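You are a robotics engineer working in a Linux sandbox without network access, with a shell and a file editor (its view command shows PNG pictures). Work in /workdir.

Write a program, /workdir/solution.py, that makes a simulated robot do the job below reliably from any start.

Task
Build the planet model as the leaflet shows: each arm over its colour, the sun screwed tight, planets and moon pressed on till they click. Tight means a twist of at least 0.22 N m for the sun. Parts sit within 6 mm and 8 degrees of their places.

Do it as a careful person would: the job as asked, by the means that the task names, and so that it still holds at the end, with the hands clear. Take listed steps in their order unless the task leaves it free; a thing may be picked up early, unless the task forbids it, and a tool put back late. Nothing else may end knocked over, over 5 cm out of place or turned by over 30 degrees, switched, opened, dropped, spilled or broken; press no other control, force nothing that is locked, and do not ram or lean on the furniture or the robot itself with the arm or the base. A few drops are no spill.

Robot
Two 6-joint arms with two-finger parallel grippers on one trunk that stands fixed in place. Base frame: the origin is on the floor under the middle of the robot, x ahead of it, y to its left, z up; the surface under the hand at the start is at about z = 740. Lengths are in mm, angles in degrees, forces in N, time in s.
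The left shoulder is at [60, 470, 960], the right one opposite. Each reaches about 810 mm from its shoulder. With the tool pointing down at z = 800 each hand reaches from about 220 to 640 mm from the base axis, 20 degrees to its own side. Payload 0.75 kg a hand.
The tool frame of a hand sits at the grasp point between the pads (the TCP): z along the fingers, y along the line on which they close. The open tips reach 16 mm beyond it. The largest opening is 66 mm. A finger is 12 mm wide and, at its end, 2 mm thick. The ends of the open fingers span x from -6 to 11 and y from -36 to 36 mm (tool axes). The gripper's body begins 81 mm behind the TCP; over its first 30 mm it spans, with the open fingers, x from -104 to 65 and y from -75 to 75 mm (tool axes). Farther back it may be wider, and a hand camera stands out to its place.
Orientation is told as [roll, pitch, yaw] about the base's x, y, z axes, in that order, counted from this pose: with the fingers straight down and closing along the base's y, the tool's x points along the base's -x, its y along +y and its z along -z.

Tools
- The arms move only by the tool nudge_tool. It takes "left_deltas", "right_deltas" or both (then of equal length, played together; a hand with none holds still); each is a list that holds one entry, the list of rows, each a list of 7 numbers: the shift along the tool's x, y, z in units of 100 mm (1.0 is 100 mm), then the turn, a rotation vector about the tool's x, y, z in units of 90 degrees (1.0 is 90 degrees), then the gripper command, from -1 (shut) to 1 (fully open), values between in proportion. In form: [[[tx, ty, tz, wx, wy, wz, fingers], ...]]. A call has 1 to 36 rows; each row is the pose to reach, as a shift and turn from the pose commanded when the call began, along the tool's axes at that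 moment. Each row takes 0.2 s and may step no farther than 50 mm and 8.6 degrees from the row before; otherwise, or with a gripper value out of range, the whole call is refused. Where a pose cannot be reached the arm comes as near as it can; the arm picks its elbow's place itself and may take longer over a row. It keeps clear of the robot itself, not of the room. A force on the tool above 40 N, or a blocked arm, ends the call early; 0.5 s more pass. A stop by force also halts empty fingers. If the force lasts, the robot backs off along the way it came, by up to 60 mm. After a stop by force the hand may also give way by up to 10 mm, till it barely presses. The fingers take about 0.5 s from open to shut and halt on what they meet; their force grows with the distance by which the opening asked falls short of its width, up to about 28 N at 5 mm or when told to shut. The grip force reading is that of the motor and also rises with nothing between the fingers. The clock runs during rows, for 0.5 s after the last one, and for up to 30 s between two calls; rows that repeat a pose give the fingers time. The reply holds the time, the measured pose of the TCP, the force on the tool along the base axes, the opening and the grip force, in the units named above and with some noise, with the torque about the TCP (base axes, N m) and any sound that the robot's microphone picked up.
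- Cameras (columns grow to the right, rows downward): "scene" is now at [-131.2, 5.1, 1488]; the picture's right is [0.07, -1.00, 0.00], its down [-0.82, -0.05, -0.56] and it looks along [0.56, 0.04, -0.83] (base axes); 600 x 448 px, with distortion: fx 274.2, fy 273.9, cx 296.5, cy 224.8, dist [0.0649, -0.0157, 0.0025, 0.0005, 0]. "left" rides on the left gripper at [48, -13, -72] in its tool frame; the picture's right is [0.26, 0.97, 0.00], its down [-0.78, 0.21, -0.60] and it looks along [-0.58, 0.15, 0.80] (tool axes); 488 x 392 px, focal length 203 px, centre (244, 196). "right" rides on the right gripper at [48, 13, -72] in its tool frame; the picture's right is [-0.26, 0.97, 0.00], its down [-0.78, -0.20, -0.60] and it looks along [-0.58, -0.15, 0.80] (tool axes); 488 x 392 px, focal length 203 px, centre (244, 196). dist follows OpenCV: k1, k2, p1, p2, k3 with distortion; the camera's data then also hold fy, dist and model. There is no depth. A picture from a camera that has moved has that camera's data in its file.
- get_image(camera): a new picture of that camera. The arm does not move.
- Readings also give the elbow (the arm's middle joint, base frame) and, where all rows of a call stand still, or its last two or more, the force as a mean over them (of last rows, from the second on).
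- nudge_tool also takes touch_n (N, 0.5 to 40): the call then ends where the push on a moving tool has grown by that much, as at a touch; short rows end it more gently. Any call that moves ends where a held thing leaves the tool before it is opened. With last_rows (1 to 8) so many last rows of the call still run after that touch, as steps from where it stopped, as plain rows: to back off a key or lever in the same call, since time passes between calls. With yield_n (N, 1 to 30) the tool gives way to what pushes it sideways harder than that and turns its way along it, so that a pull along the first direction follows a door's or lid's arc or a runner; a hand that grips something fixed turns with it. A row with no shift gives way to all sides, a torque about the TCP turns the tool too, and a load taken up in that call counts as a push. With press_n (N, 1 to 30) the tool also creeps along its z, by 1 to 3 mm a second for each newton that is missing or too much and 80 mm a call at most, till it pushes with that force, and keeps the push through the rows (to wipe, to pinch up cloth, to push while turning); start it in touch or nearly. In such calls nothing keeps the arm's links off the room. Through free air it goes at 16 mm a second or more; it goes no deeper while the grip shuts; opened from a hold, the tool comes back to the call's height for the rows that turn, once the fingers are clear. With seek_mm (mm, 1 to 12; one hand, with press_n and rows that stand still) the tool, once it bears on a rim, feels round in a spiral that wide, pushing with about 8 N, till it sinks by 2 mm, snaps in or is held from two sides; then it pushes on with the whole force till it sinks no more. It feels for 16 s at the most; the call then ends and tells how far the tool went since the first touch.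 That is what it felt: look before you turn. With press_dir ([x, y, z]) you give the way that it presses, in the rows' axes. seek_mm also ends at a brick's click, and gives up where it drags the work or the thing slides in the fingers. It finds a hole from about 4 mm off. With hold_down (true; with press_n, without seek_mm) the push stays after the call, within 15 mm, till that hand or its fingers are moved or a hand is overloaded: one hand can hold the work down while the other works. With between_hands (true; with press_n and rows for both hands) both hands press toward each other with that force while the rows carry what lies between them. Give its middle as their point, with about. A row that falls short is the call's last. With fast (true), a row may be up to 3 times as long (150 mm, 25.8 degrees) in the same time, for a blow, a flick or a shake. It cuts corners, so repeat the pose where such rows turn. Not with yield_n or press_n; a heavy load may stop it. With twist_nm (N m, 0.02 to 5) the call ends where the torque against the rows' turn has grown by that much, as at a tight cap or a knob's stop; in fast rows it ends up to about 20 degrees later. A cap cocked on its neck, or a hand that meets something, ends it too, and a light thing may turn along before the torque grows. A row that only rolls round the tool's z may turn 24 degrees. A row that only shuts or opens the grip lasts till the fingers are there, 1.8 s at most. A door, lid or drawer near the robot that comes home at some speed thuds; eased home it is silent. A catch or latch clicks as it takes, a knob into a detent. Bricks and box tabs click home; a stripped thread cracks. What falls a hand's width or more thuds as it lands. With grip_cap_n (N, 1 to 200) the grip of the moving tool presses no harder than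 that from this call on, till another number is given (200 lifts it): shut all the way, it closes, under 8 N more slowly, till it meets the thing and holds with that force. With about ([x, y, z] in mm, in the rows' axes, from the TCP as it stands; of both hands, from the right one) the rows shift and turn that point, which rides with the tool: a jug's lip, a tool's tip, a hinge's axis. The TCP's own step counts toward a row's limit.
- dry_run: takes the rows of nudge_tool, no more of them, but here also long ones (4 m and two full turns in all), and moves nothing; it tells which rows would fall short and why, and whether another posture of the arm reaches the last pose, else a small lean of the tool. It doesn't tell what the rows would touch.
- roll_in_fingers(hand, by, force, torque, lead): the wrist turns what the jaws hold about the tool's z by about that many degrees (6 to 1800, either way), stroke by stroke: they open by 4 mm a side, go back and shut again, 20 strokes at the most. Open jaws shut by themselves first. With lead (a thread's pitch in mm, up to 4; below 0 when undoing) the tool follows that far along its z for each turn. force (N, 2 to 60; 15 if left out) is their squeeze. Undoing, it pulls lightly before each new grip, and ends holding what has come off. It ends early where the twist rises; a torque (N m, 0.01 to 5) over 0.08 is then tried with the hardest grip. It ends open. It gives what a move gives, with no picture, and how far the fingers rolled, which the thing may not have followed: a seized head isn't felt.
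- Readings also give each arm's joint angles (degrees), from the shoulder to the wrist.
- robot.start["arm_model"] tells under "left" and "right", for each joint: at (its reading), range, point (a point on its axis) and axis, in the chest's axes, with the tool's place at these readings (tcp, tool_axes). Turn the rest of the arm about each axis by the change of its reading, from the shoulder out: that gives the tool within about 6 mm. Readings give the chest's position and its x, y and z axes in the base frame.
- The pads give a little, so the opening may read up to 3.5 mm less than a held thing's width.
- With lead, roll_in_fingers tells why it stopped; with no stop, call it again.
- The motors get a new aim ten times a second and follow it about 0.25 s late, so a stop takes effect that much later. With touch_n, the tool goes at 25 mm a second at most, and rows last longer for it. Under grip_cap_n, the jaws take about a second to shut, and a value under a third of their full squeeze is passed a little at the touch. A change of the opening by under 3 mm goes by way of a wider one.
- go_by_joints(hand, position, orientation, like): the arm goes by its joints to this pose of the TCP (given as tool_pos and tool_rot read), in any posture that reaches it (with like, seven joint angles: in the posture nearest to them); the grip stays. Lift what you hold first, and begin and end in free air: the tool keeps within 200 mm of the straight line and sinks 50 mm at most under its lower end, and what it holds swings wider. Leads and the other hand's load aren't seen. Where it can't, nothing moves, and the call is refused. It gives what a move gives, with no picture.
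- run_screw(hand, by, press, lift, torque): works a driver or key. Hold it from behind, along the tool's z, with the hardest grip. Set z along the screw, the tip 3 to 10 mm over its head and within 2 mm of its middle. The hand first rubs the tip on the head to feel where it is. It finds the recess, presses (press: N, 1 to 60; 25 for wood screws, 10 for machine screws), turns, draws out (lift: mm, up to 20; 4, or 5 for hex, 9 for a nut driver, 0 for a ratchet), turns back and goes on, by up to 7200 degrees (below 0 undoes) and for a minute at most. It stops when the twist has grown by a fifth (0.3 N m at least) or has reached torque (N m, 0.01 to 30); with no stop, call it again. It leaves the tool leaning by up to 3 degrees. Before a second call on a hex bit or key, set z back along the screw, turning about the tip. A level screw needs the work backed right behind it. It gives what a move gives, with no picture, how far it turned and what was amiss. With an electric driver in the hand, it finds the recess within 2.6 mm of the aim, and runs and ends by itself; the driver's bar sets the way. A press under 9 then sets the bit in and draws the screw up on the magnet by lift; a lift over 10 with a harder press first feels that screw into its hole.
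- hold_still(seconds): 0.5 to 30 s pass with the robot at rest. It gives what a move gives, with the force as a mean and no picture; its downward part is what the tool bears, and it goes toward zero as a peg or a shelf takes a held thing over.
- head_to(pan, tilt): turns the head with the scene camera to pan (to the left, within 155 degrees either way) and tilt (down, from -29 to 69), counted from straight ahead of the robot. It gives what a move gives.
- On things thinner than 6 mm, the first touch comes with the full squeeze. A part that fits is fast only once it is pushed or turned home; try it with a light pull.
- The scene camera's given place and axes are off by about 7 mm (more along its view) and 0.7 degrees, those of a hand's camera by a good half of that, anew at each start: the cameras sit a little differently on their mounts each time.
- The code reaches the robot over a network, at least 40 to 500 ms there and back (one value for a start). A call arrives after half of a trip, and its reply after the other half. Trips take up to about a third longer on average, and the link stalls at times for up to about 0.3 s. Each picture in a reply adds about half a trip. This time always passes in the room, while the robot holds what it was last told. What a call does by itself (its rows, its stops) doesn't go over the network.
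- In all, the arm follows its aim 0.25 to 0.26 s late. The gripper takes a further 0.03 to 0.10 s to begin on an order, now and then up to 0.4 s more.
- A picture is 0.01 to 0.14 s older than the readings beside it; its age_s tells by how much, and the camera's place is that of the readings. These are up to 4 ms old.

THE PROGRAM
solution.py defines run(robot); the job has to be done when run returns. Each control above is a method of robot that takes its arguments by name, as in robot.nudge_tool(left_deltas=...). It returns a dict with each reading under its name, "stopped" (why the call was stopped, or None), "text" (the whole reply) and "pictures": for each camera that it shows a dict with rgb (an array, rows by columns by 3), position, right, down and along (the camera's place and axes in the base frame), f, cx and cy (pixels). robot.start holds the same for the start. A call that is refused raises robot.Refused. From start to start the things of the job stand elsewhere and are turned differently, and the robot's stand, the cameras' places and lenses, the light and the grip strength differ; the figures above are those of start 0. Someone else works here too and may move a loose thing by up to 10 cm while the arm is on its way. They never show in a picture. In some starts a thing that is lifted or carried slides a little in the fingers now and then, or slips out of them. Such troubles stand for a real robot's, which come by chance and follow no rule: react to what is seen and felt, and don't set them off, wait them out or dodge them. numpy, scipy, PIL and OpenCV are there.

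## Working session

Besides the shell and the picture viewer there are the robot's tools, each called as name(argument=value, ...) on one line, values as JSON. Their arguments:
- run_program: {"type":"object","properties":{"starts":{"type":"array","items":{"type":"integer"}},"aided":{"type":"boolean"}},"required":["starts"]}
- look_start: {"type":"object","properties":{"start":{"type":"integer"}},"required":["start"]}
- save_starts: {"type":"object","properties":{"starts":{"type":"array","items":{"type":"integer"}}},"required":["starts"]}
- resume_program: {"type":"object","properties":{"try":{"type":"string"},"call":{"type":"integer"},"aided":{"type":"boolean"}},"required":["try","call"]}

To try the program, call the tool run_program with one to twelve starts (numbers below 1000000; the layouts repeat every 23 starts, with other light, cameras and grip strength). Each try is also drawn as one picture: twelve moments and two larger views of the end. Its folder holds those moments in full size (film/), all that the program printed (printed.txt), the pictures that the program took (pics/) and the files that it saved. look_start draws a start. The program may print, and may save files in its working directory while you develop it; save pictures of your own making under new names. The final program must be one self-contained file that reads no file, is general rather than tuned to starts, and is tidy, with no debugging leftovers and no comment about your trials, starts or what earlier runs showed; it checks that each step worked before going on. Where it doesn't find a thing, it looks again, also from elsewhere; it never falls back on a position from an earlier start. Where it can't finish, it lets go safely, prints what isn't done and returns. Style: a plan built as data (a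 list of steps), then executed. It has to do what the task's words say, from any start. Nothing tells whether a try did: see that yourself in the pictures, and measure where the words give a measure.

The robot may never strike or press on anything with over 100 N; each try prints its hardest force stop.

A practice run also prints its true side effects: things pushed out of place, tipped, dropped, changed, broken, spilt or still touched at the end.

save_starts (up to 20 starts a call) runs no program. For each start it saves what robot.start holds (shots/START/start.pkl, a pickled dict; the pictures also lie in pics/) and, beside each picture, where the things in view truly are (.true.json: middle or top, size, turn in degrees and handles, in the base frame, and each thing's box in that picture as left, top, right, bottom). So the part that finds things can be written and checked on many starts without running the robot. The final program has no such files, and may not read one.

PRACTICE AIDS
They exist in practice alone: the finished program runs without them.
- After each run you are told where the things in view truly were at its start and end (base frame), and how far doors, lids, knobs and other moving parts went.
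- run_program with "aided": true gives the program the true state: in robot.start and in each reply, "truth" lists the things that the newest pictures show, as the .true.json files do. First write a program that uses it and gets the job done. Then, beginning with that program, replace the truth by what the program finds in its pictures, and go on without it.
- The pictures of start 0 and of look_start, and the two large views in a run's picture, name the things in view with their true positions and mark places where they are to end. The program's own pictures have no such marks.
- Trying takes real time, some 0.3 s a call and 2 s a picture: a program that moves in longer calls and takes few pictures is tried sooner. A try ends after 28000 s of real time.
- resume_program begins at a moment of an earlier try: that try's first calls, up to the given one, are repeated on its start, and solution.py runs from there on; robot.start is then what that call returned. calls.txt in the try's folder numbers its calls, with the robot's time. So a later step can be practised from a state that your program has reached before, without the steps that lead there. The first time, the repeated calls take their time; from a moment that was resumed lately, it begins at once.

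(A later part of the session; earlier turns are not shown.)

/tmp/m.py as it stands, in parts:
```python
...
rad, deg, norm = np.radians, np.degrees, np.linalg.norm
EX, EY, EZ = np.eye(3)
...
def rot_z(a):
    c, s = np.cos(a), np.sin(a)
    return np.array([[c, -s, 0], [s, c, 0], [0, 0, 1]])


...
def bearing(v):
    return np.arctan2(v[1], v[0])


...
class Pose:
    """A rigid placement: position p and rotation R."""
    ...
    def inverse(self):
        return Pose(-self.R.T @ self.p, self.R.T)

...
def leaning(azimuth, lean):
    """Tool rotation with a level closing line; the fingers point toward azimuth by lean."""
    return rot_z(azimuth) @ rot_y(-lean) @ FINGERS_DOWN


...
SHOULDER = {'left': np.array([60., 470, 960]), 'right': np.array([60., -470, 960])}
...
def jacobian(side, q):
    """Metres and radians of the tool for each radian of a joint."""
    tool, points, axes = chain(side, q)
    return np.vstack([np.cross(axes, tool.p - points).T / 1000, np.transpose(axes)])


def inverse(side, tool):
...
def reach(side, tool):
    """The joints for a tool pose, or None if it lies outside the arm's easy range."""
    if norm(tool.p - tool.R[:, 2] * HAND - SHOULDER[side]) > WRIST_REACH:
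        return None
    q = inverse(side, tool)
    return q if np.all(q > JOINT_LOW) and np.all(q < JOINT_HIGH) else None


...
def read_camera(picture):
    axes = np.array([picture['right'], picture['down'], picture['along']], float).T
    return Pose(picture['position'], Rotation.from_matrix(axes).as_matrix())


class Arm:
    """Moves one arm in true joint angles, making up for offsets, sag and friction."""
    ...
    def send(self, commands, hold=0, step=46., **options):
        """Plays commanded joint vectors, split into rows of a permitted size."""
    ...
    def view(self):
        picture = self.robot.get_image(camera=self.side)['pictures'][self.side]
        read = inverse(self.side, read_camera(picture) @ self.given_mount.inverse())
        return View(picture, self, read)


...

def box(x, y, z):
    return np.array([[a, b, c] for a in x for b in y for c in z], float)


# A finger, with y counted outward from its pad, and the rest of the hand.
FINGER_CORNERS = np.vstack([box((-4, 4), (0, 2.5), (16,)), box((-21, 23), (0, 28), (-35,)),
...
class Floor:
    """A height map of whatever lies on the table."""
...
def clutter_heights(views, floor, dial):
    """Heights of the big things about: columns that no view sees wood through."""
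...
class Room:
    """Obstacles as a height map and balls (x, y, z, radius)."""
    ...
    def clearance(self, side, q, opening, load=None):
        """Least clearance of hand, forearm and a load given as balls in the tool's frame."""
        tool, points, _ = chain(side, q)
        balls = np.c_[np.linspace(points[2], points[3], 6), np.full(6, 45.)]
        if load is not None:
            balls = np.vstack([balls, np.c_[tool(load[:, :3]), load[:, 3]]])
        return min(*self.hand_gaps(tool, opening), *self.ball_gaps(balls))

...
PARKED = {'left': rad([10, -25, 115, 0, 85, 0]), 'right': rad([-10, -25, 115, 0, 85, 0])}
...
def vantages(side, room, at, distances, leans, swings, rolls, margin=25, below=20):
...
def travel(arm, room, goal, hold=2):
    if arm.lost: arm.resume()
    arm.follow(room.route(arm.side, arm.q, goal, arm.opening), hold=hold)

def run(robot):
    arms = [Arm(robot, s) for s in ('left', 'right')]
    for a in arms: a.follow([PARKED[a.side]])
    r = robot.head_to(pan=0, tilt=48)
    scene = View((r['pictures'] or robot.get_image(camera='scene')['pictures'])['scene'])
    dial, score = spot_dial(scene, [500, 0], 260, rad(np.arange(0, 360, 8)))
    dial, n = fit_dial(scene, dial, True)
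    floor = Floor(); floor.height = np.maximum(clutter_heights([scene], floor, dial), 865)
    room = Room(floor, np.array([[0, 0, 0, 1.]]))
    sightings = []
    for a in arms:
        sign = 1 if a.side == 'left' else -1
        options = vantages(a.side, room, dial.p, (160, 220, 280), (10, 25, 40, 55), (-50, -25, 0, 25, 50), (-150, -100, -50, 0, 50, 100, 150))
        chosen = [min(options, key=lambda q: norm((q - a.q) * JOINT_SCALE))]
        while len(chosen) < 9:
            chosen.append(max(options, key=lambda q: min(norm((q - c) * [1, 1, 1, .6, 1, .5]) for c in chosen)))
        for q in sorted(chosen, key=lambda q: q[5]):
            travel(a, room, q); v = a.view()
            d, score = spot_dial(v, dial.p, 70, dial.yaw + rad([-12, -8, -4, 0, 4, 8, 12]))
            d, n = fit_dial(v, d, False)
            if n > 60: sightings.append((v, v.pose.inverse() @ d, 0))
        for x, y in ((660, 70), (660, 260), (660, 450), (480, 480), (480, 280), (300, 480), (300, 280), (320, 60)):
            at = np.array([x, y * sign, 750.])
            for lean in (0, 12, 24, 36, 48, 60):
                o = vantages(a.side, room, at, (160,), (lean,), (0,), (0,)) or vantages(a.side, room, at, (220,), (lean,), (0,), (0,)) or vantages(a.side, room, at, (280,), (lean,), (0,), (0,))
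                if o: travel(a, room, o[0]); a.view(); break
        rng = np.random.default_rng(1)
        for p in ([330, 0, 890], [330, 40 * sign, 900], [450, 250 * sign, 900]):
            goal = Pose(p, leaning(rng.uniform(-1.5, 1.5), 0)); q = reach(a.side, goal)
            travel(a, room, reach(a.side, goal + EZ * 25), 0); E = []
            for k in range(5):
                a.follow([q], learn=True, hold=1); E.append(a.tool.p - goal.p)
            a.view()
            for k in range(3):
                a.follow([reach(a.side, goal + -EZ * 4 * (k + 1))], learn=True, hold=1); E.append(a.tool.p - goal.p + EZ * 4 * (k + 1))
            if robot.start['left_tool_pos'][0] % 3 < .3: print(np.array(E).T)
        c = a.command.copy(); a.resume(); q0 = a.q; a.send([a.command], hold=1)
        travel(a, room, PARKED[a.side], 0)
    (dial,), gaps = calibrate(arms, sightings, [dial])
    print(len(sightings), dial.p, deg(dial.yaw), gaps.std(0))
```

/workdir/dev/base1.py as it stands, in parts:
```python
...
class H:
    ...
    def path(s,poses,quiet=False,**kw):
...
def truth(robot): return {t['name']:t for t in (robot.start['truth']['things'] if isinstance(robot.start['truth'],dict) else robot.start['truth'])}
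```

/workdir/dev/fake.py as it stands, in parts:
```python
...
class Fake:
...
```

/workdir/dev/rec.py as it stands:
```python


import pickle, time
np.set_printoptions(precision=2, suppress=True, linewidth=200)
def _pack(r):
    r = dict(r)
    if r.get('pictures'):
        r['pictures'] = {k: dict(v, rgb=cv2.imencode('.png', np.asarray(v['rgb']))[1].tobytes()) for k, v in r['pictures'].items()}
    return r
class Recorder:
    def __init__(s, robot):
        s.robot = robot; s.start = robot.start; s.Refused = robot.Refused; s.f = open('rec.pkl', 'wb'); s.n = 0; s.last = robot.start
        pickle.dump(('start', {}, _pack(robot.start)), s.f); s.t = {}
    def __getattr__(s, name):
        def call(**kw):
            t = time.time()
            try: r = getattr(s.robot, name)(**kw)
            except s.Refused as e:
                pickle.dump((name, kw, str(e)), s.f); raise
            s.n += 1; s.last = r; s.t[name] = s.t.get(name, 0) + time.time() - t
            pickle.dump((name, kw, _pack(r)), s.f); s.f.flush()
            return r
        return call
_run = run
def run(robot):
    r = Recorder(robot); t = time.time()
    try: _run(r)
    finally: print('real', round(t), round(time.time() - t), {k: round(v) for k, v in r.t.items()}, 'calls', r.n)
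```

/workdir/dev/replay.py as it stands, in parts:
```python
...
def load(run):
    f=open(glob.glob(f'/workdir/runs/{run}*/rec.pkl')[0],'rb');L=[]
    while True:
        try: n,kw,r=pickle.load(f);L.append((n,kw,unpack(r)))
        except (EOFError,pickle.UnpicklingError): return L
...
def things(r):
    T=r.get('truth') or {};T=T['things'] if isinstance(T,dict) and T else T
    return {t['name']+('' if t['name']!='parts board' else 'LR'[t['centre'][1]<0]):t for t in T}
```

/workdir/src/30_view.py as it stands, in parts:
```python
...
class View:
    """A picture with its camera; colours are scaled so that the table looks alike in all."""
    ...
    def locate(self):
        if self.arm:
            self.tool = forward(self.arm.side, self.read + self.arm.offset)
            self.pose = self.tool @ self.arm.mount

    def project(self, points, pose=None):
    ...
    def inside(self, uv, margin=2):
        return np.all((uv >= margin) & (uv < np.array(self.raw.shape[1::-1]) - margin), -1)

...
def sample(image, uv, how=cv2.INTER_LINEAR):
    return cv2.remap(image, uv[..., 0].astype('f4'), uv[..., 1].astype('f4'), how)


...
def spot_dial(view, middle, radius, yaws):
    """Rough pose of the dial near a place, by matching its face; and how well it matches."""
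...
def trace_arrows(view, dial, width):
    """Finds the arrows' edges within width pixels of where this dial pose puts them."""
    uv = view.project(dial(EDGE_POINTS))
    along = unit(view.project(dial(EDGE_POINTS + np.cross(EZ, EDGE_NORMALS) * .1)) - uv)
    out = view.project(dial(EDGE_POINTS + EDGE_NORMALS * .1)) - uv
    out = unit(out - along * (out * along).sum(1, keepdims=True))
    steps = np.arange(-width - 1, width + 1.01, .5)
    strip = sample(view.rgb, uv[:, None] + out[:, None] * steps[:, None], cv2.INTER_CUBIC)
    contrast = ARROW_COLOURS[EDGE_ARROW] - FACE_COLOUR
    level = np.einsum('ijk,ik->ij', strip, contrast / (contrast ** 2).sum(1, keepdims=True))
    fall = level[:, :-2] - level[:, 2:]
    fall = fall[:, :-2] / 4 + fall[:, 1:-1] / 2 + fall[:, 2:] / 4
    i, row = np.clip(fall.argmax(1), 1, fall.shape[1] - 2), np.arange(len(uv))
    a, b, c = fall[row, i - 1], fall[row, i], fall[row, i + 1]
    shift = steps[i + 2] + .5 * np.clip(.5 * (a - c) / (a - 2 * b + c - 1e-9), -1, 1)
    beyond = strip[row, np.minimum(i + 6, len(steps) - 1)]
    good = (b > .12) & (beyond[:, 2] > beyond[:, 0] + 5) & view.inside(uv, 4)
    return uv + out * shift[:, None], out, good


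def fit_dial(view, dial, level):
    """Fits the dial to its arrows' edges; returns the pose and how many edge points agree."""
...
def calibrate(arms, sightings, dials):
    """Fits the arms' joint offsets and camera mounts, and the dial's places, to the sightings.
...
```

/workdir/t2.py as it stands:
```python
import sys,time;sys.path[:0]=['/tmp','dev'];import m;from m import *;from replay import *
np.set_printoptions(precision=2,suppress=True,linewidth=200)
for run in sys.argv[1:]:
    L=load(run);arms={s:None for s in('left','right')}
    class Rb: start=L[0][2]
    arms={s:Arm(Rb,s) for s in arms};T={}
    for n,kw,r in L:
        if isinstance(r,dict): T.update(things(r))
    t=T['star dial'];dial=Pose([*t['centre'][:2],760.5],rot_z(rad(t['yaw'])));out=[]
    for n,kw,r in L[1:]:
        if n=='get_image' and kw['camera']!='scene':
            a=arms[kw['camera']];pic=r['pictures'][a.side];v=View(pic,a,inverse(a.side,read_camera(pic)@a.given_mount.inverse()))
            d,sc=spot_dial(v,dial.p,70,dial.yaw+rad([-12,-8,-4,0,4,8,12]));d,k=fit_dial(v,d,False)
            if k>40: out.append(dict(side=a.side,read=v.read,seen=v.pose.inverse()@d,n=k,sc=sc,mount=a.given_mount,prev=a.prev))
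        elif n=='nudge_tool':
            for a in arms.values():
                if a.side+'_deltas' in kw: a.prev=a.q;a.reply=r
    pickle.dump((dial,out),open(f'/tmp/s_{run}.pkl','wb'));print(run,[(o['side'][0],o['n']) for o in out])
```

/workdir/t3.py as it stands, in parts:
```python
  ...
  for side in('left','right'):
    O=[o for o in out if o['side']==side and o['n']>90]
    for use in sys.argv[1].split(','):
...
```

View /workdir/v/a.png

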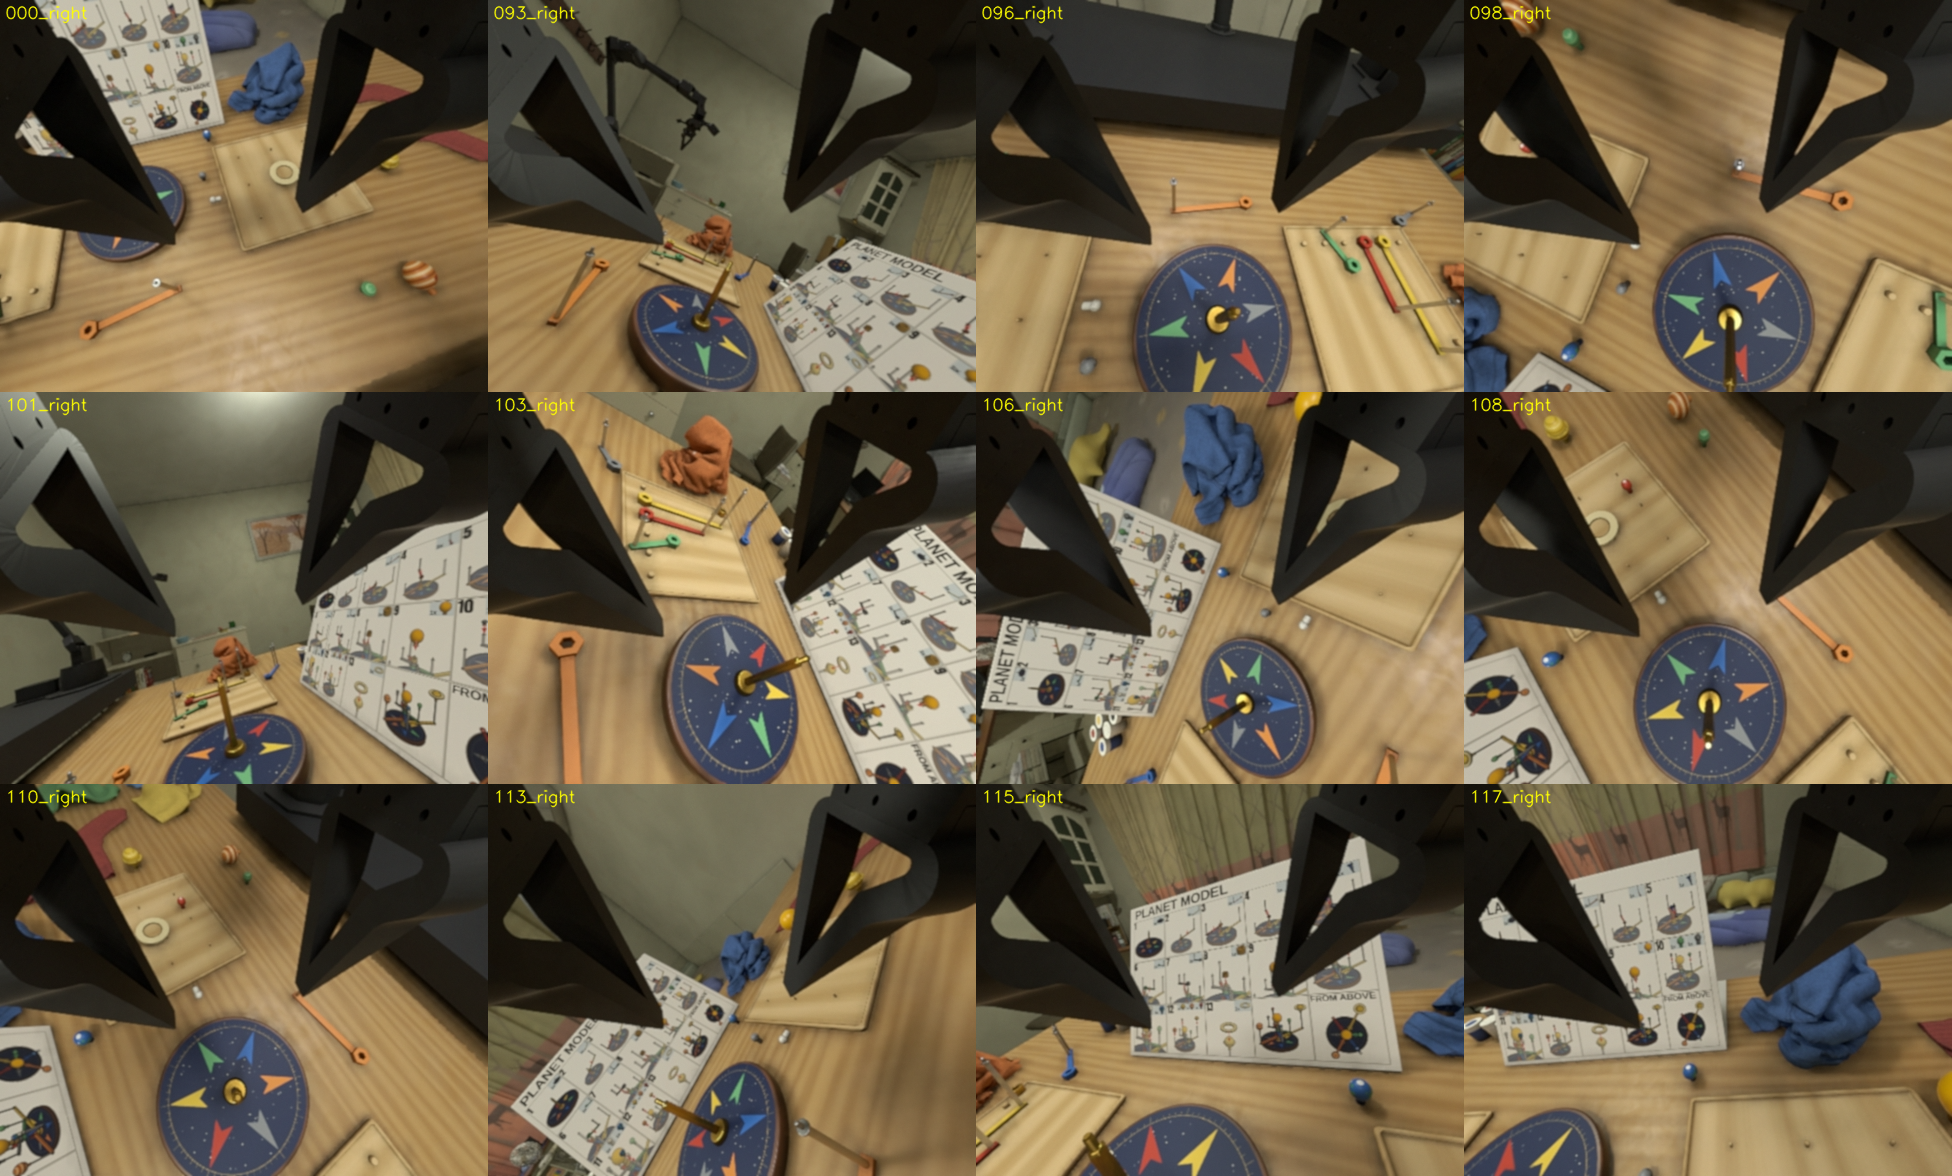

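```bash
cd /workdir; python - <<'E'
s=open('src/30_view.py').read()
s=s.replace("""    beyond = strip[row, np.minimum(i + 6, len(steps) - 1)]
    good = (b > .12) & (beyond[:, 2] > beyond[:, 0] + 5) & view.inside(uv, 4)
""","""    found = uv + out * shift[:, None]
    beyond = sample(view.rgb, (found + 3 * out)[:, None])[:, 0]
    good = (b > .08) & (beyond[:, 2] > beyond[:, 0]) & view.inside(uv, 4)
""").replace("return uv + out * shift[:, None], out, good","return found, out, good")
open('src/30_view.py','w').write(s)
E
cat > src/40_parts.py <<'E'


# ---------------------------------------------------------------- the parts

def box(x, y, z):
    return np.array([[a, b, c] for a in x for b in y for c in z], float)


def prism(radius, low, high, sides=20, x=0.):
    a = (np.arange(sides) + .5) * 2 * np.pi / sides
    return np.array([[x + radius * np.cos(t), radius * np.sin(t), z] for t in a for z in (low, high)])


def globe(radius):
    z = np.linspace(-1, 1, 160)
    a = np.arange(160) * np.pi * (3 - np.sqrt(5))
    return 1.008 * radius * np.c_[np.sqrt(1 - z * z) * np.cos(a), np.sqrt(1 - z * z) * np.sin(a), z]


def beads(a, b, radius):
    line = np.linspace(a, b, 2 + int(norm(np.subtract(b, a)) / (1.5 * radius)))
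    return np.c_[line, np.full(len(line), radius)]


def bead_ring(radius, z, size, count):
    return np.c_[prism(radius, z, z, count)[::2], np.full(count, size)]


@dataclass(eq=False)
class Part:
    name: str
    kind: str
    solids: list            # convex point sets that show the part's colour
    balls: np.ndarray       # balls that stand for it as an obstacle
    foot: float = 0         # height of its origin when it stands upright
    radius: float = 0
    pins: tuple = ()        # (distance from the hub, height) of an arm's pins
    pose: Pose = None
    fitted: bool = False

    def placed_balls(self, pose=None):
        return np.c_[(pose or self.pose)(self.balls[:, :3]), self.balls[:, 3]]


HUB_HEIGHT, HUB_FLATS, SOCKET, STUD = 12., 21.6, 8., 7.


def arm_part(colour, *pins):
    """Origin under the middle of the hub, x along the bar."""
    end = max(x for x, _ in pins) + 6
    solids = [prism(12.5, 0, HUB_HEIGHT, 6), box((10, end), (-5, 5), (0, 4))]
    balls = [bead_ring(6.5, 6, 6, 6), beads((16, 0, 4), (end - 4, 0, 4), 4)]
    balls += [beads((x, 0, 8), (x, 0, height - 4), 4) for x, height in pins]
    return Part(colour + ' arm', 'arm', solids, np.vstack(balls), pins=pins)


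def ball_part(name, radius, kind='planet', stem=(4.5, SOCKET), ledge=0):
    """Origin in the middle of the ball, with the socket or stem below it."""
    foot = radius + stem[1]
    solids = [globe(radius), prism(stem[0], -foot, 0)] + [prism(ledge, -2, 0)] * bool(ledge)
    balls = [[0, 0, 0, radius], [0, 0, stem[0] - foot, stem[0]]]
    balls += list(bead_ring(ledge - 3, -1, 3, 16)) * bool(ledge)
    return Part(name, kind, solids, np.array(balls, float), foot, radius)


def make_parts():
    ring = [np.vstack([prism(r, 0, 4, 24)[[2 * k, 2 * k + 1, 2 * k - 2, 2 * k - 1]] for r in (17.8, 29)])
            for k in range(24)]
    parts = [arm_part('yellow', (160, 106)), arm_part('orange', (130, 91)), arm_part('red', (106, 90)),
             arm_part('blue', (85, 76), (111, 80)), arm_part('green', (66, 65)), arm_part('grey', (50, 55)),
             Part('brass collar', 'collar', [prism(11, 0, 14)], bead_ring(4, 7, 7, 6), radius=11),
             ball_part('sun', 25, 'sun', (7.5, 16)), ball_part('yellow planet', 17, ledge=20),
             ball_part('orange planet', 20), ball_part('red planet', 8.5), ball_part('blue planet', 10.5),
             ball_part('white moon', 6.5), ball_part('green planet', 10), ball_part('grey planet', 7.5),
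             Part('planet ring', 'ring', ring, bead_ring(26, 2, 3, 30), radius=29)]
    return {part.name: part for part in parts}
E
python - <<'E'
s=open('/workdir/src/50_world.py').read()
a=s.index('def box(');b=s.index('# A finger')
open('/workdir/src/50_world.py','w').write(s[:a]+s[b:])
E
cat > dev/tr.py <<'E'

def true_pose(part, t):
    c = np.array(t['centre'], float); yaw = rad(t['yaw']); lo, hi = t['foot_top_z']
    if part.kind == 'arm':
        d = rot_z(yaw)[:, 0]; return Pose([*(c - (t['size'][0] / 2 - 11) * d)[:2], lo], rot_z(yaw))
    if part.kind in ('collar', 'ring'): return Pose([*c[:2], lo], rot_z(yaw))
    return Pose(c + EZ * (part.foot - t['size'][2] / 2) * np.cos(rad(t['tilt'])), rot_z(yaw))
E
cat > /tmp/ed.py <<'E'
s=open('/workdir/dev/t_survey.py').read()
a=s.index("        rng = np.random");b=s.index("        travel(a, room, PARKED")
s=s[:a]+s[b:]
s=s.replace("    sightings = []\n","""    sightings = []; T = {}
    def tv(a):
        v = a.view(); T.update({t['name']: t for t in robot.last['truth']['things']}); return v
""").replace("v = a.view()\n","v = tv(a)\n").replace("; a.view(); break","; tv(a); break")
s+='''
    parts = make_parts()
    for n, p in parts.items():
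        if n in T: p.pose = true_pose(p, T[n])
    balls = np.vstack([p.placed_balls() for p in parts.values() if p.pose] + [beads(dial.p, dial.p + EZ * 100, 7)])
    floor.height = np.maximum(clutter_heights([scene] + [s[0] for s in sightings], floor, dial), 760)
    room = Room(floor, balls); rng = np.random.default_rng(int(robot.start['left_tool_pos'][0]))
    for a in arms:
        sign = 1 if a.side == 'left' else -1
        for n, p in parts.items():
            if p.pose is None or (p.pose.p[1] > 0) != (sign > 0): continue
            for d in ((45, 70, 100, 140), (110, 150, 200)):
                o = []
                for dd in d:
                    for lean in (0, 15, 30, 45, 60):
                        o = o or vantages(a.side, room, p.pose.p, (dd,), (lean,), (-20, 0, 20), (-70, -35, 0, 35, 70), 15, 0)
                if o: travel(a, room, o[rng.integers(len(o))]); a.view()
        res = []
        for p, lean in (([330, 0, 900], 0), ([420, -80 * sign, 900], 35)):
            goal = Pose(p, leaning(bearing(p - SHOULDER[a.side]), rad(lean))); q = reach(a.side, goal)
            if q is None or room.clearance(a.side, q, 66) < 10: continue
            travel(a, room, inverse(a.side, goal + EZ * 20), 0)
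            J = jacobian(a.side, q)[:3] * 1000; up = inverse(a.side, goal + EZ * 15) - q
            def null(j, amount, others):
                d = np.zeros(6); d[j] = amount; d[others] = -np.linalg.lstsq(J[:, others], J @ d, rcond=None)[0]; return d
            extra = null(0, rad(.8), [3]) + null(2, np.sign(up[2]) * rad(1.), [1, 4])
            if lean == 0 and sign > 0: print(deg(up), deg(extra))
            for name, D, ss in (('A', up, (.8, .6, .4, .2, 0)), ('B', up + extra, (.8, .6, .4, .2, 0)), ('C', up + extra, (.5, 0)), ('D', up + extra, (.7, .45, .25, .12, .04, 0)), ('E', up + extra, np.linspace(.9, 0, 10))):
                way = D < 0; fix = np.zeros(6); E = []
                for k in range(6):
                    low = q - a.offset + np.where(way, Arm.LEAD[1], Arm.LEAD[0]) + fix
                    top = q + D - a.offset + np.where(way, Arm.LEAD[0], Arm.LEAD[1]) + fix
                    a.send([top, top] + [low + D * s for s in ss], hold=1)
                    E.append(q - a.q); fix[:5] += (q - a.q)[:5] * (1, .6, .4, .3, .3, .3)[k]
                res.append((name, lean, np.array(E), J))
        pickle.dump(res, open(f'peck_{a.side}.pkl', 'wb'))
        travel(a, room, PARKED[a.side], 0)
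'''
open('/workdir/dev/t_survey2.py','w').write(s)
E
python /tmp/ed.py; cat src/[1-5]*.py dev/tr.py dev/t_survey2.py > /tmp/m.py; cat /tmp/m.py dev/rec.py > solution.py
python t2.py 012_start10
cat > t1.py <<'E'
import sys,time;sys.path[:0]=['/tmp','dev'];import m;from fake import *;from ls_truth import truth
import os,pickle
m.calibrate=lambda a,s,d:(d,np.zeros((1,6)));m.pickle=pickle
for s in range(0,23,2):
    f=Fake(m,s);t=time.time();f.last={'truth':{'things':list(truth(s).values())}}
    try: m.run(f)
    except Exception as e: import traceback;traceback.print_exc()
    print(s,'sim',f.t,'pics',f.n,'cpu',time.time()-t,f.zmin)
E
python t1.py 2>&1 | cut -c1-200 | grep -v "760.5" | tail -30; rm -f peck*.pkl
```

```text
012_start10 [('l', 135), ('l', 156), ('l', 153), ('l', 149), ('l', 137), ('l', 112), ('l', 150), ('l', 152), ('l', 146), ('l', 52), ('l', 149), ('l', 123), ('l', 139), ('l', 142), ('r', 142), ('r', 149), ('r', 142), ('r', 115), ('r', 154), ('r', 149), ('r', 143), ('r', 153), ('r', 121), ('r', 47), ('r', 41), ('r', 131), ('r', 46), ('r', 143), ('r', 127)]
    raise Trouble(f'no free way for the {side} hand')
m.Trouble: no free way for the left hand
[ 0.00000000e+00 -4.96575317e-01 -1.98269164e+00  0.00000000e+00
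  2.47926695e+00  1.18867341e-15] [ 0.8         0.547676   -1.         -2.19436804  1.05228109  0.        ]
0 sim 566.6999999999933 pics 64 cpu 2.582547903060913 795.9638028696105
[ 0.00000000e+00 -4.96575317e-01 -1.98269164e+00  0.00000000e+00
  2.47926695e+00  1.18867341e-15] [ 0.8         0.547676   -1.         -2.19436804  1.05228109  0.        ]
2 sim 566.3999999999933 pics 64 cpu 2.652029037475586 787.1857201738898
[ 0.00000000e+00 -4.96575317e-01 -1.98269164e+00  0.00000000e+00
  2.47926695e+00  1.18867341e-15] [ 0.8         0.547676   -1.         -2.19436804  1.05228109  0.        ]
4 sim 564.7999999999931 pics 64 cpu 2.5956521034240723 785.0118184798605
[ 0.00000000e+00 -4.96575317e-01 -1.98269164e+00  0.00000000e+00
  2.47926695e+00  1.18867341e-15] [ 0.8         0.547676   -1.         -2.19436804  1.05228109  0.        ]
6 sim 549.4999999999906 pics 63 cpu 2.6801812648773193 785.2704643142861
8 sim 185.2999999999983 pics 43 cpu 2.1230268478393555 787.8479472979712
10 sim 176.79999999999876 pics 46 cpu 1.8989231586456299 788.3352313793503
[ 0.00000000e+00 -4.96575317e-01 -1.98269164e+00  0.00000000e+00
  2.47926695e+00  1.18867341e-15] [ 0.8         0.547676   -1.         -2.19436804  1.05228109  0.        ]
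12 sim 559.2999999999923 pics 64 cpu 2.742816925048828 787.65194858319
14 sim 176.79999999999873 pics 46 cpu 2.104240655899048 788.5130078889979
[ 0.00000000e+00 -4.96575317e-01 -1.98269164e+00  0.00000000e+00
  2.47926695e+00  1.18867341e-15] [ 0.8         0.547676   -1.         -2.19436804  1.05228109  0.        ]
16 sim 375.0999999999896 pics 56 cpu 2.422333002090454 785.013091745795
[ 0.00000000e+00 -4.96575317e-01 -1.98269164e+00  0.00000000e+00
  2.47926695e+00  1.18867341e-15] [ 0.8         0.547676   -1.         -2.19436804  1.05228109  0.        ]
18 sim 566.6999999999935 pics 64 cpu 2.62003231048584 788.0993384680971
[ 0.00000000e+00 -4.96575317e-01 -1.98269164e+00  0.00000000e+00
  2.47926695e+00  1.18867341e-15] [ 0.8         0.547676   -1.         -2.19436804  1.05228109  0.        ]
20 sim 554.5999999999915 pics 64 cpu 2.448254108428955 788.2643679955058
22 sim 164.7999999999993 pics 42 cpu 1.8185272216796875 788.3346009566017
```

```bash
cd /workdir; cat > t5.py <<'E'
import sys,time;sys.path[:0]=['/tmp','dev'];import m;from m import *;from replay import *
def views(run,cal=True):
    L=load(run)
    class Rb: start=L[0][2]
    arms={s:Arm(Rb,s) for s in('left','right')};T={};V=[]
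    for n,kw,r in L[1:]:
        T.update(things(r))
        if n=='nudge_tool':
            for a in arms.values(): a.reply=r
        for c,pic in r['pictures'].items():
            if c=='scene': scene=View(pic)
            else: a=arms[c];V.append(View(pic,a,inverse(c,read_camera(pic)@a.given_mount.inverse())))
    t=T['star dial'];dial=Pose([*t['centre'][:2],760.5],rot_z(rad(t['yaw'])));S=[]
    for v in V[:34]:
        d,sc=spot_dial(v,dial.p,70,dial.yaw+rad([-12,-8,-4,0,4,8,12]));d,k=fit_dial(v,d,False)
        if k>100:S.append((v,v.pose.inverse()@d,0))
    (d,),g=calibrate(list(arms.values()),S,[dial])
    for v in V:v.locate()
    print(run,len(S),(d.p-dial.p).round(2),round(deg(d.yaw-dial.yaw),2),(g.std(0)*[.4,.4,.4,.15,.15,.15]).round(2))
    return scene,V,d,T,arms
if __name__=='__main__':
  ims=[]
  for run in sys.argv[1:]:
    scene,V,d,T,arms=views(run);f=Floor();row=[]
    for vs in([scene],V+[scene]):
        t=time.time();h=clutter_heights(vs,f,d);print(time.time()-t)
        row.append(cv2.applyColorMap(np.clip((h-740)*.75,0,255).astype('u1'),cv2.COLORMAP_JET))
    row.append(sample(scene.rgb,scene.project(f.grid))[...,::-1].clip(0,255).astype('u1'))
    ims.append(np.hstack([np.ascontiguousarray(r.transpose(1,0,2)[::-1,::-1]) for r in row]))
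  cv2.imwrite('v/a.png',np.vstack(ims))
E
python t5.py 012_start3 012_start10 012_start18
```

```text
012_start3 21 [ 1.04  0.85 -0.36] 0.19 [0.25 0.25 0.33 0.21 0.22 0.11]
0.11759161949157715
1.5924127101898193
012_start10 22 [-2.57 -4.12 -0.14] -0.61 [0.32 0.34 0.42 0.38 0.21 0.18]
0.04843592643737793
1.4500346183776855
012_start18 24 [ 0.33 -2.62 -0.33] 0.14 [0.27 0.26 0.3  0.1  0.1  0.05]
0.04662775993347168
1.4475746154785156
```

View /workdir/v/a.png

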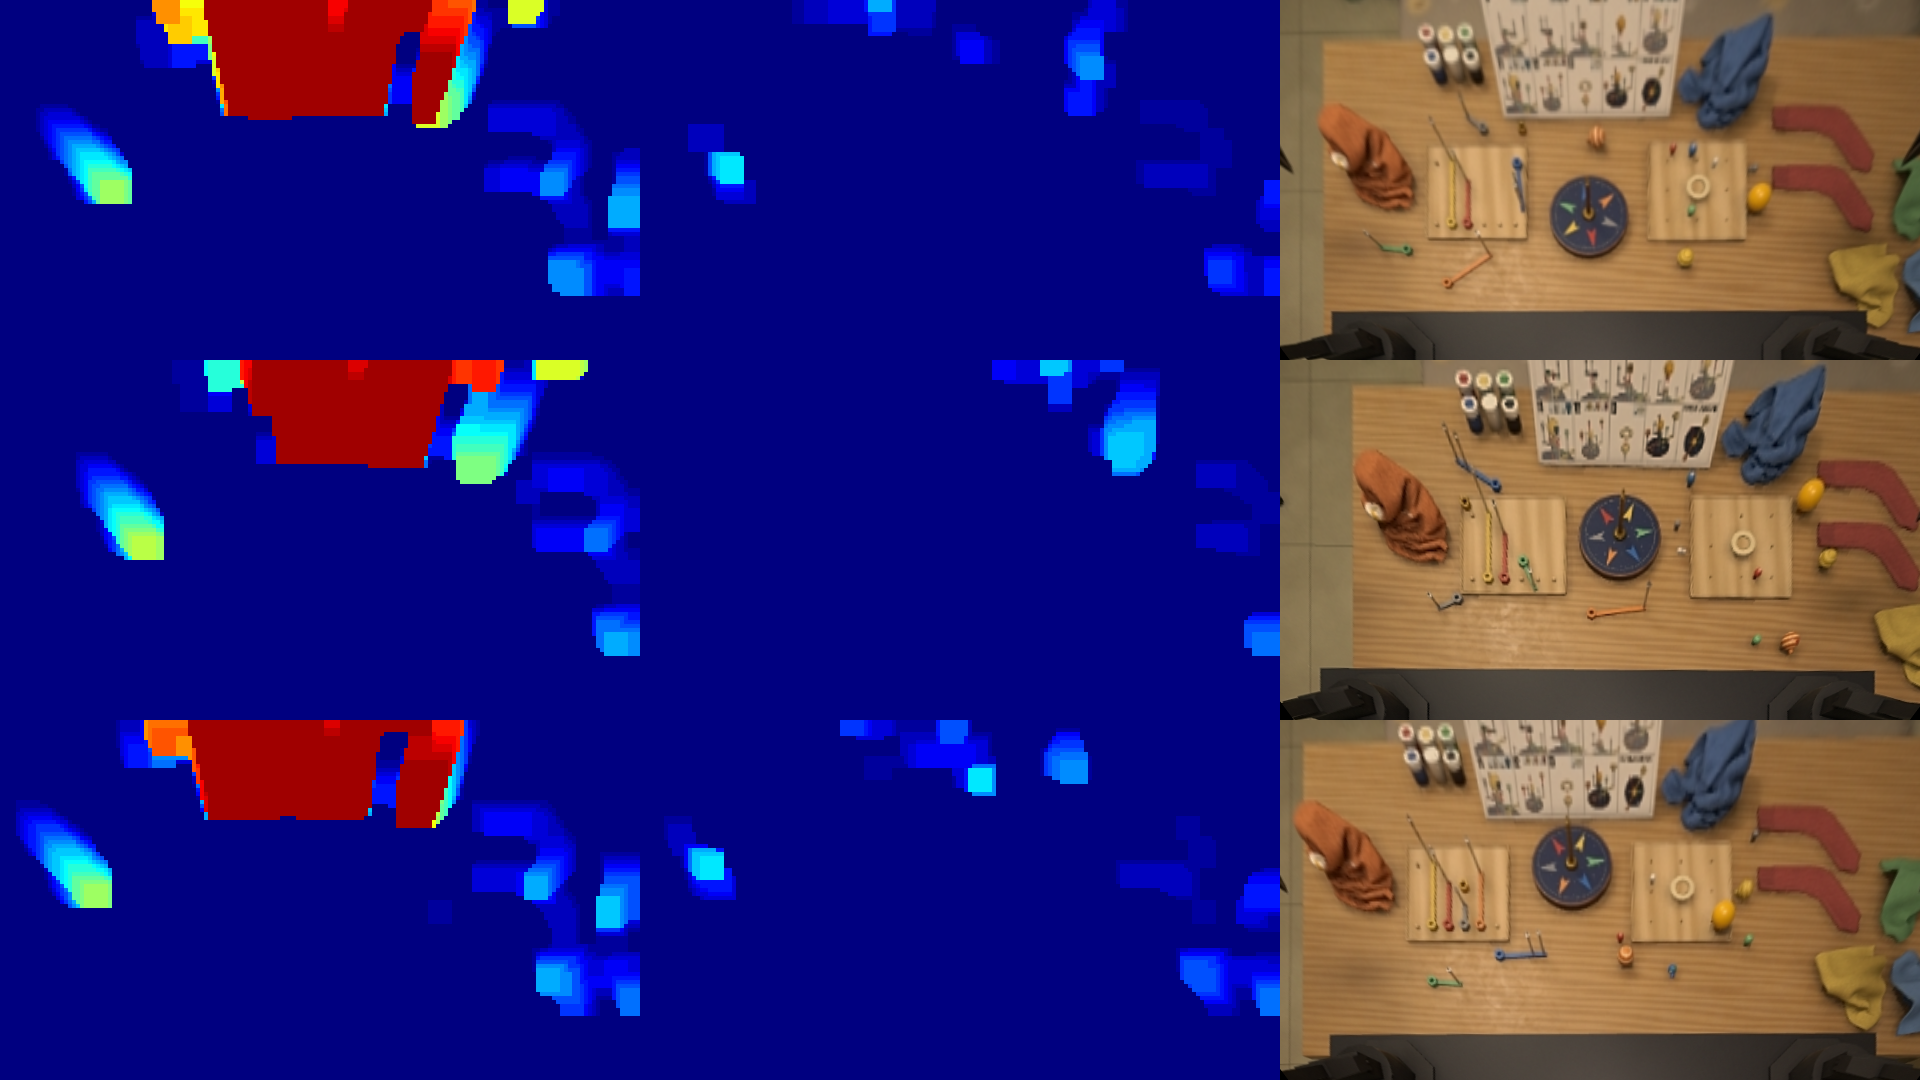

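```bash
cd /workdir; python t2.py 012_start3 012_start18 >/dev/null; sed -i "s/o\['n'\]>90/o['n']>110/" t3.py; python t3.py ,grav,base,dt,gain,scale,base+grav+dir 012_start10 012_start3 | grep right; python t3.py v 012_start10 | tail -12
```

```text
012_start10 right 12 [0.89 0.44 0.65 0.17 0.24 0.11] dq[-2.4  -0.08 -0.28  6.15  1.52 -0.71] ct[ 6.47 -1.03 -4.29] []
012_start10 right 12 [0.87 0.43 0.66 0.15 0.24 0.1 ] dq[-2.41 -0.05 -0.24  6.15  1.52 -0.72] ct[ 6.45 -1.08 -3.99] grav[-0.   -0.   -0.02  0.23 -0.16  1.59]
012_start10 right 12 [0.39 0.39 0.36 0.17 0.22 0.11] dq[-2.61  0.12 -0.37  5.94  1.54 -1.06] ct[ 6.52 -1.46 -3.65] base[0.67 0.41]
012_start10 right 12 [0.46 0.41 0.38 0.15 0.22 0.1 ] dq[-2.36 -0.11 -0.33  5.94  1.54 -1.05] ct[ 6.5  -1.49 -3.25] dt[-0.51 -0.59]
012_start10 right 12 [0.72 0.47 0.71 0.16 0.26 0.09] dq[-2.41  0.33 -0.69  6.19  1.5  -0.73] ct[ 6.47 -0.87 -5.38] gain[-0.35 -0.06  0.06 -0.01  0.03  0.  ]
012_start10 right 12 [0.88 0.55 0.63 0.16 0.24 0.11] dq[-2.41 -0.11 -0.25  6.18  1.51 -0.74] ct[ 6.82 -0.9  -5.24] scale[0.48]
012_start10 right 12 [0.31 0.25 0.32 0.15 0.22 0.09] dq[-2.61  0.17  0.01  5.94  1.54 -1.09] ct[ 6.43 -1.53 -3.18] base[0.81 0.25] grav[-0.    0.02 -0.13  0.37  0.06  1.01] dir[-0.01  0.01  0.02 -0.    0.   -0.01]
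012_start3 right 12 [0.5  0.4  0.52 0.14 0.18 0.1 ] dq[-1.63 -0.28  0.59  4.27 -0.51 -1.38] ct[ 3.52 -2.37  0.37] []
012_start3 right 12 [0.45 0.35 0.38 0.12 0.15 0.08] dq[-1.64 -0.6   0.62  4.26 -0.6  -1.43] ct[ 3.63 -2.35 -0.41] grav[ 0.    0.04  0.05 -0.36 -0.41  0.26]
012_start3 right 12 [0.24 0.16 0.29 0.11 0.12 0.08] dq[-1.51  0.22  0.57  4.38 -0.61 -1.07] ct[ 3.38 -2.11 -0.47] base[ 0.05 -0.63]
012_start3 right 12 [0.28 0.22 0.39 0.11 0.12 0.11] dq[-1.65 -0.13  0.56  4.39 -0.51 -1.  ] ct[ 3.34 -2.05 -0.7 ] dt[0.12 0.52]
012_start3 right 12 [0.52 0.35 0.38 0.12 0.15 0.08] dq[-1.63 -0.38  0.74  4.26 -0.57 -1.39] ct[ 3.54 -2.38 -0.04] gain[ 0.01  0.3   0.11  0.13  0.05 -0.  ]
012_start3 right 12 [0.62 0.42 0.42 0.14 0.17 0.1 ] dq[-1.63 -0.31  0.62  4.25 -0.51 -1.37] ct[ 3.27 -2.47  1.37] scale[-0.37]
012_start3 right 12 [0.22 0.18 0.21 0.1  0.12 0.06] dq[-1.51 -0.23  0.75  4.38 -0.68 -1.1 ] ct[ 3.41 -2.2  -0.47] base[-0.   -0.58] grav[-0.    0.03  0.01 -0.09 -0.15  0.01] dir[-0.01 -0.   -0.01 -0.02  0.01  0.04]
    142 [  14.    8.  125.   83.   40. -167.] [-0.35 -0.28 -0.04] [ 0.74 -0.02  0.4  -0.18 -0.21 -0.09]
    149 [  42.   44.   40.   -1.   87. -149.] [-0.03  0.05 -0.01] [-0.88 -0.3   0.13 -0.22 -0.47 -0.05]
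    142 [  57.   16.  106.  -48.   35. -134.] [0.23 0.07 0.02] [-0.01 -0.56 -0.03 -0.43 -0.29  0.04]
    115 [   5.   34.   81.   59.   74. -108.] [-0.52 -0.19  0.  ] [ 0.97 -0.01  1.23 -0.18 -0.24 -0.15]
    154 [ 66.  40.  63. -42.  70. -12.] [ 0.37  0.07 -0.04] [-1.07  0.41 -1.13 -0.19 -0.51  0.18]
    149 [ 19.  12. 101.  42.  46.  29.] [-0.24  0.18  0.04] [ 0.69  0.59  0.44 -0.17 -0.07  0.05]
    143 [ 40.  20.  87.  -0.  48. 149.] [0.03 0.22 0.01] [-0.02 -0.23  0.56 -0.41 -0.13 -0.01]
    153 [ 40.  44.  39.   1.  87. 149.] [0.03 0.05 0.01] [-0.31  0.21  0.6  -0.73 -1.   -0.01]
    121 [ 69.   7. 124. -82.  41. 167.] [ 0.35 -0.27  0.04] [-0.51  0.41 -0.52 -0.3  -0.1   0.1 ]
    131 [ 39.   1. 119.  -0.  60.   1.] [ 0.    0.07 -0.  ] [ 1.42 -0.67 -0.54 -0.5  -0.32 -0.25]
    143 [60. 42. 57.  0. 80. 58.] [0.06 0.04 0.  ] [-1.41 -0.19  0.04 -0.45 -0.27  0.03]
    127 [ 58.  34.  71.   0.  75. -20.] [-0.02  0.06  0.  ] [-1.18 -0.9  -0.85 -0.4  -0.32  0.05]
```

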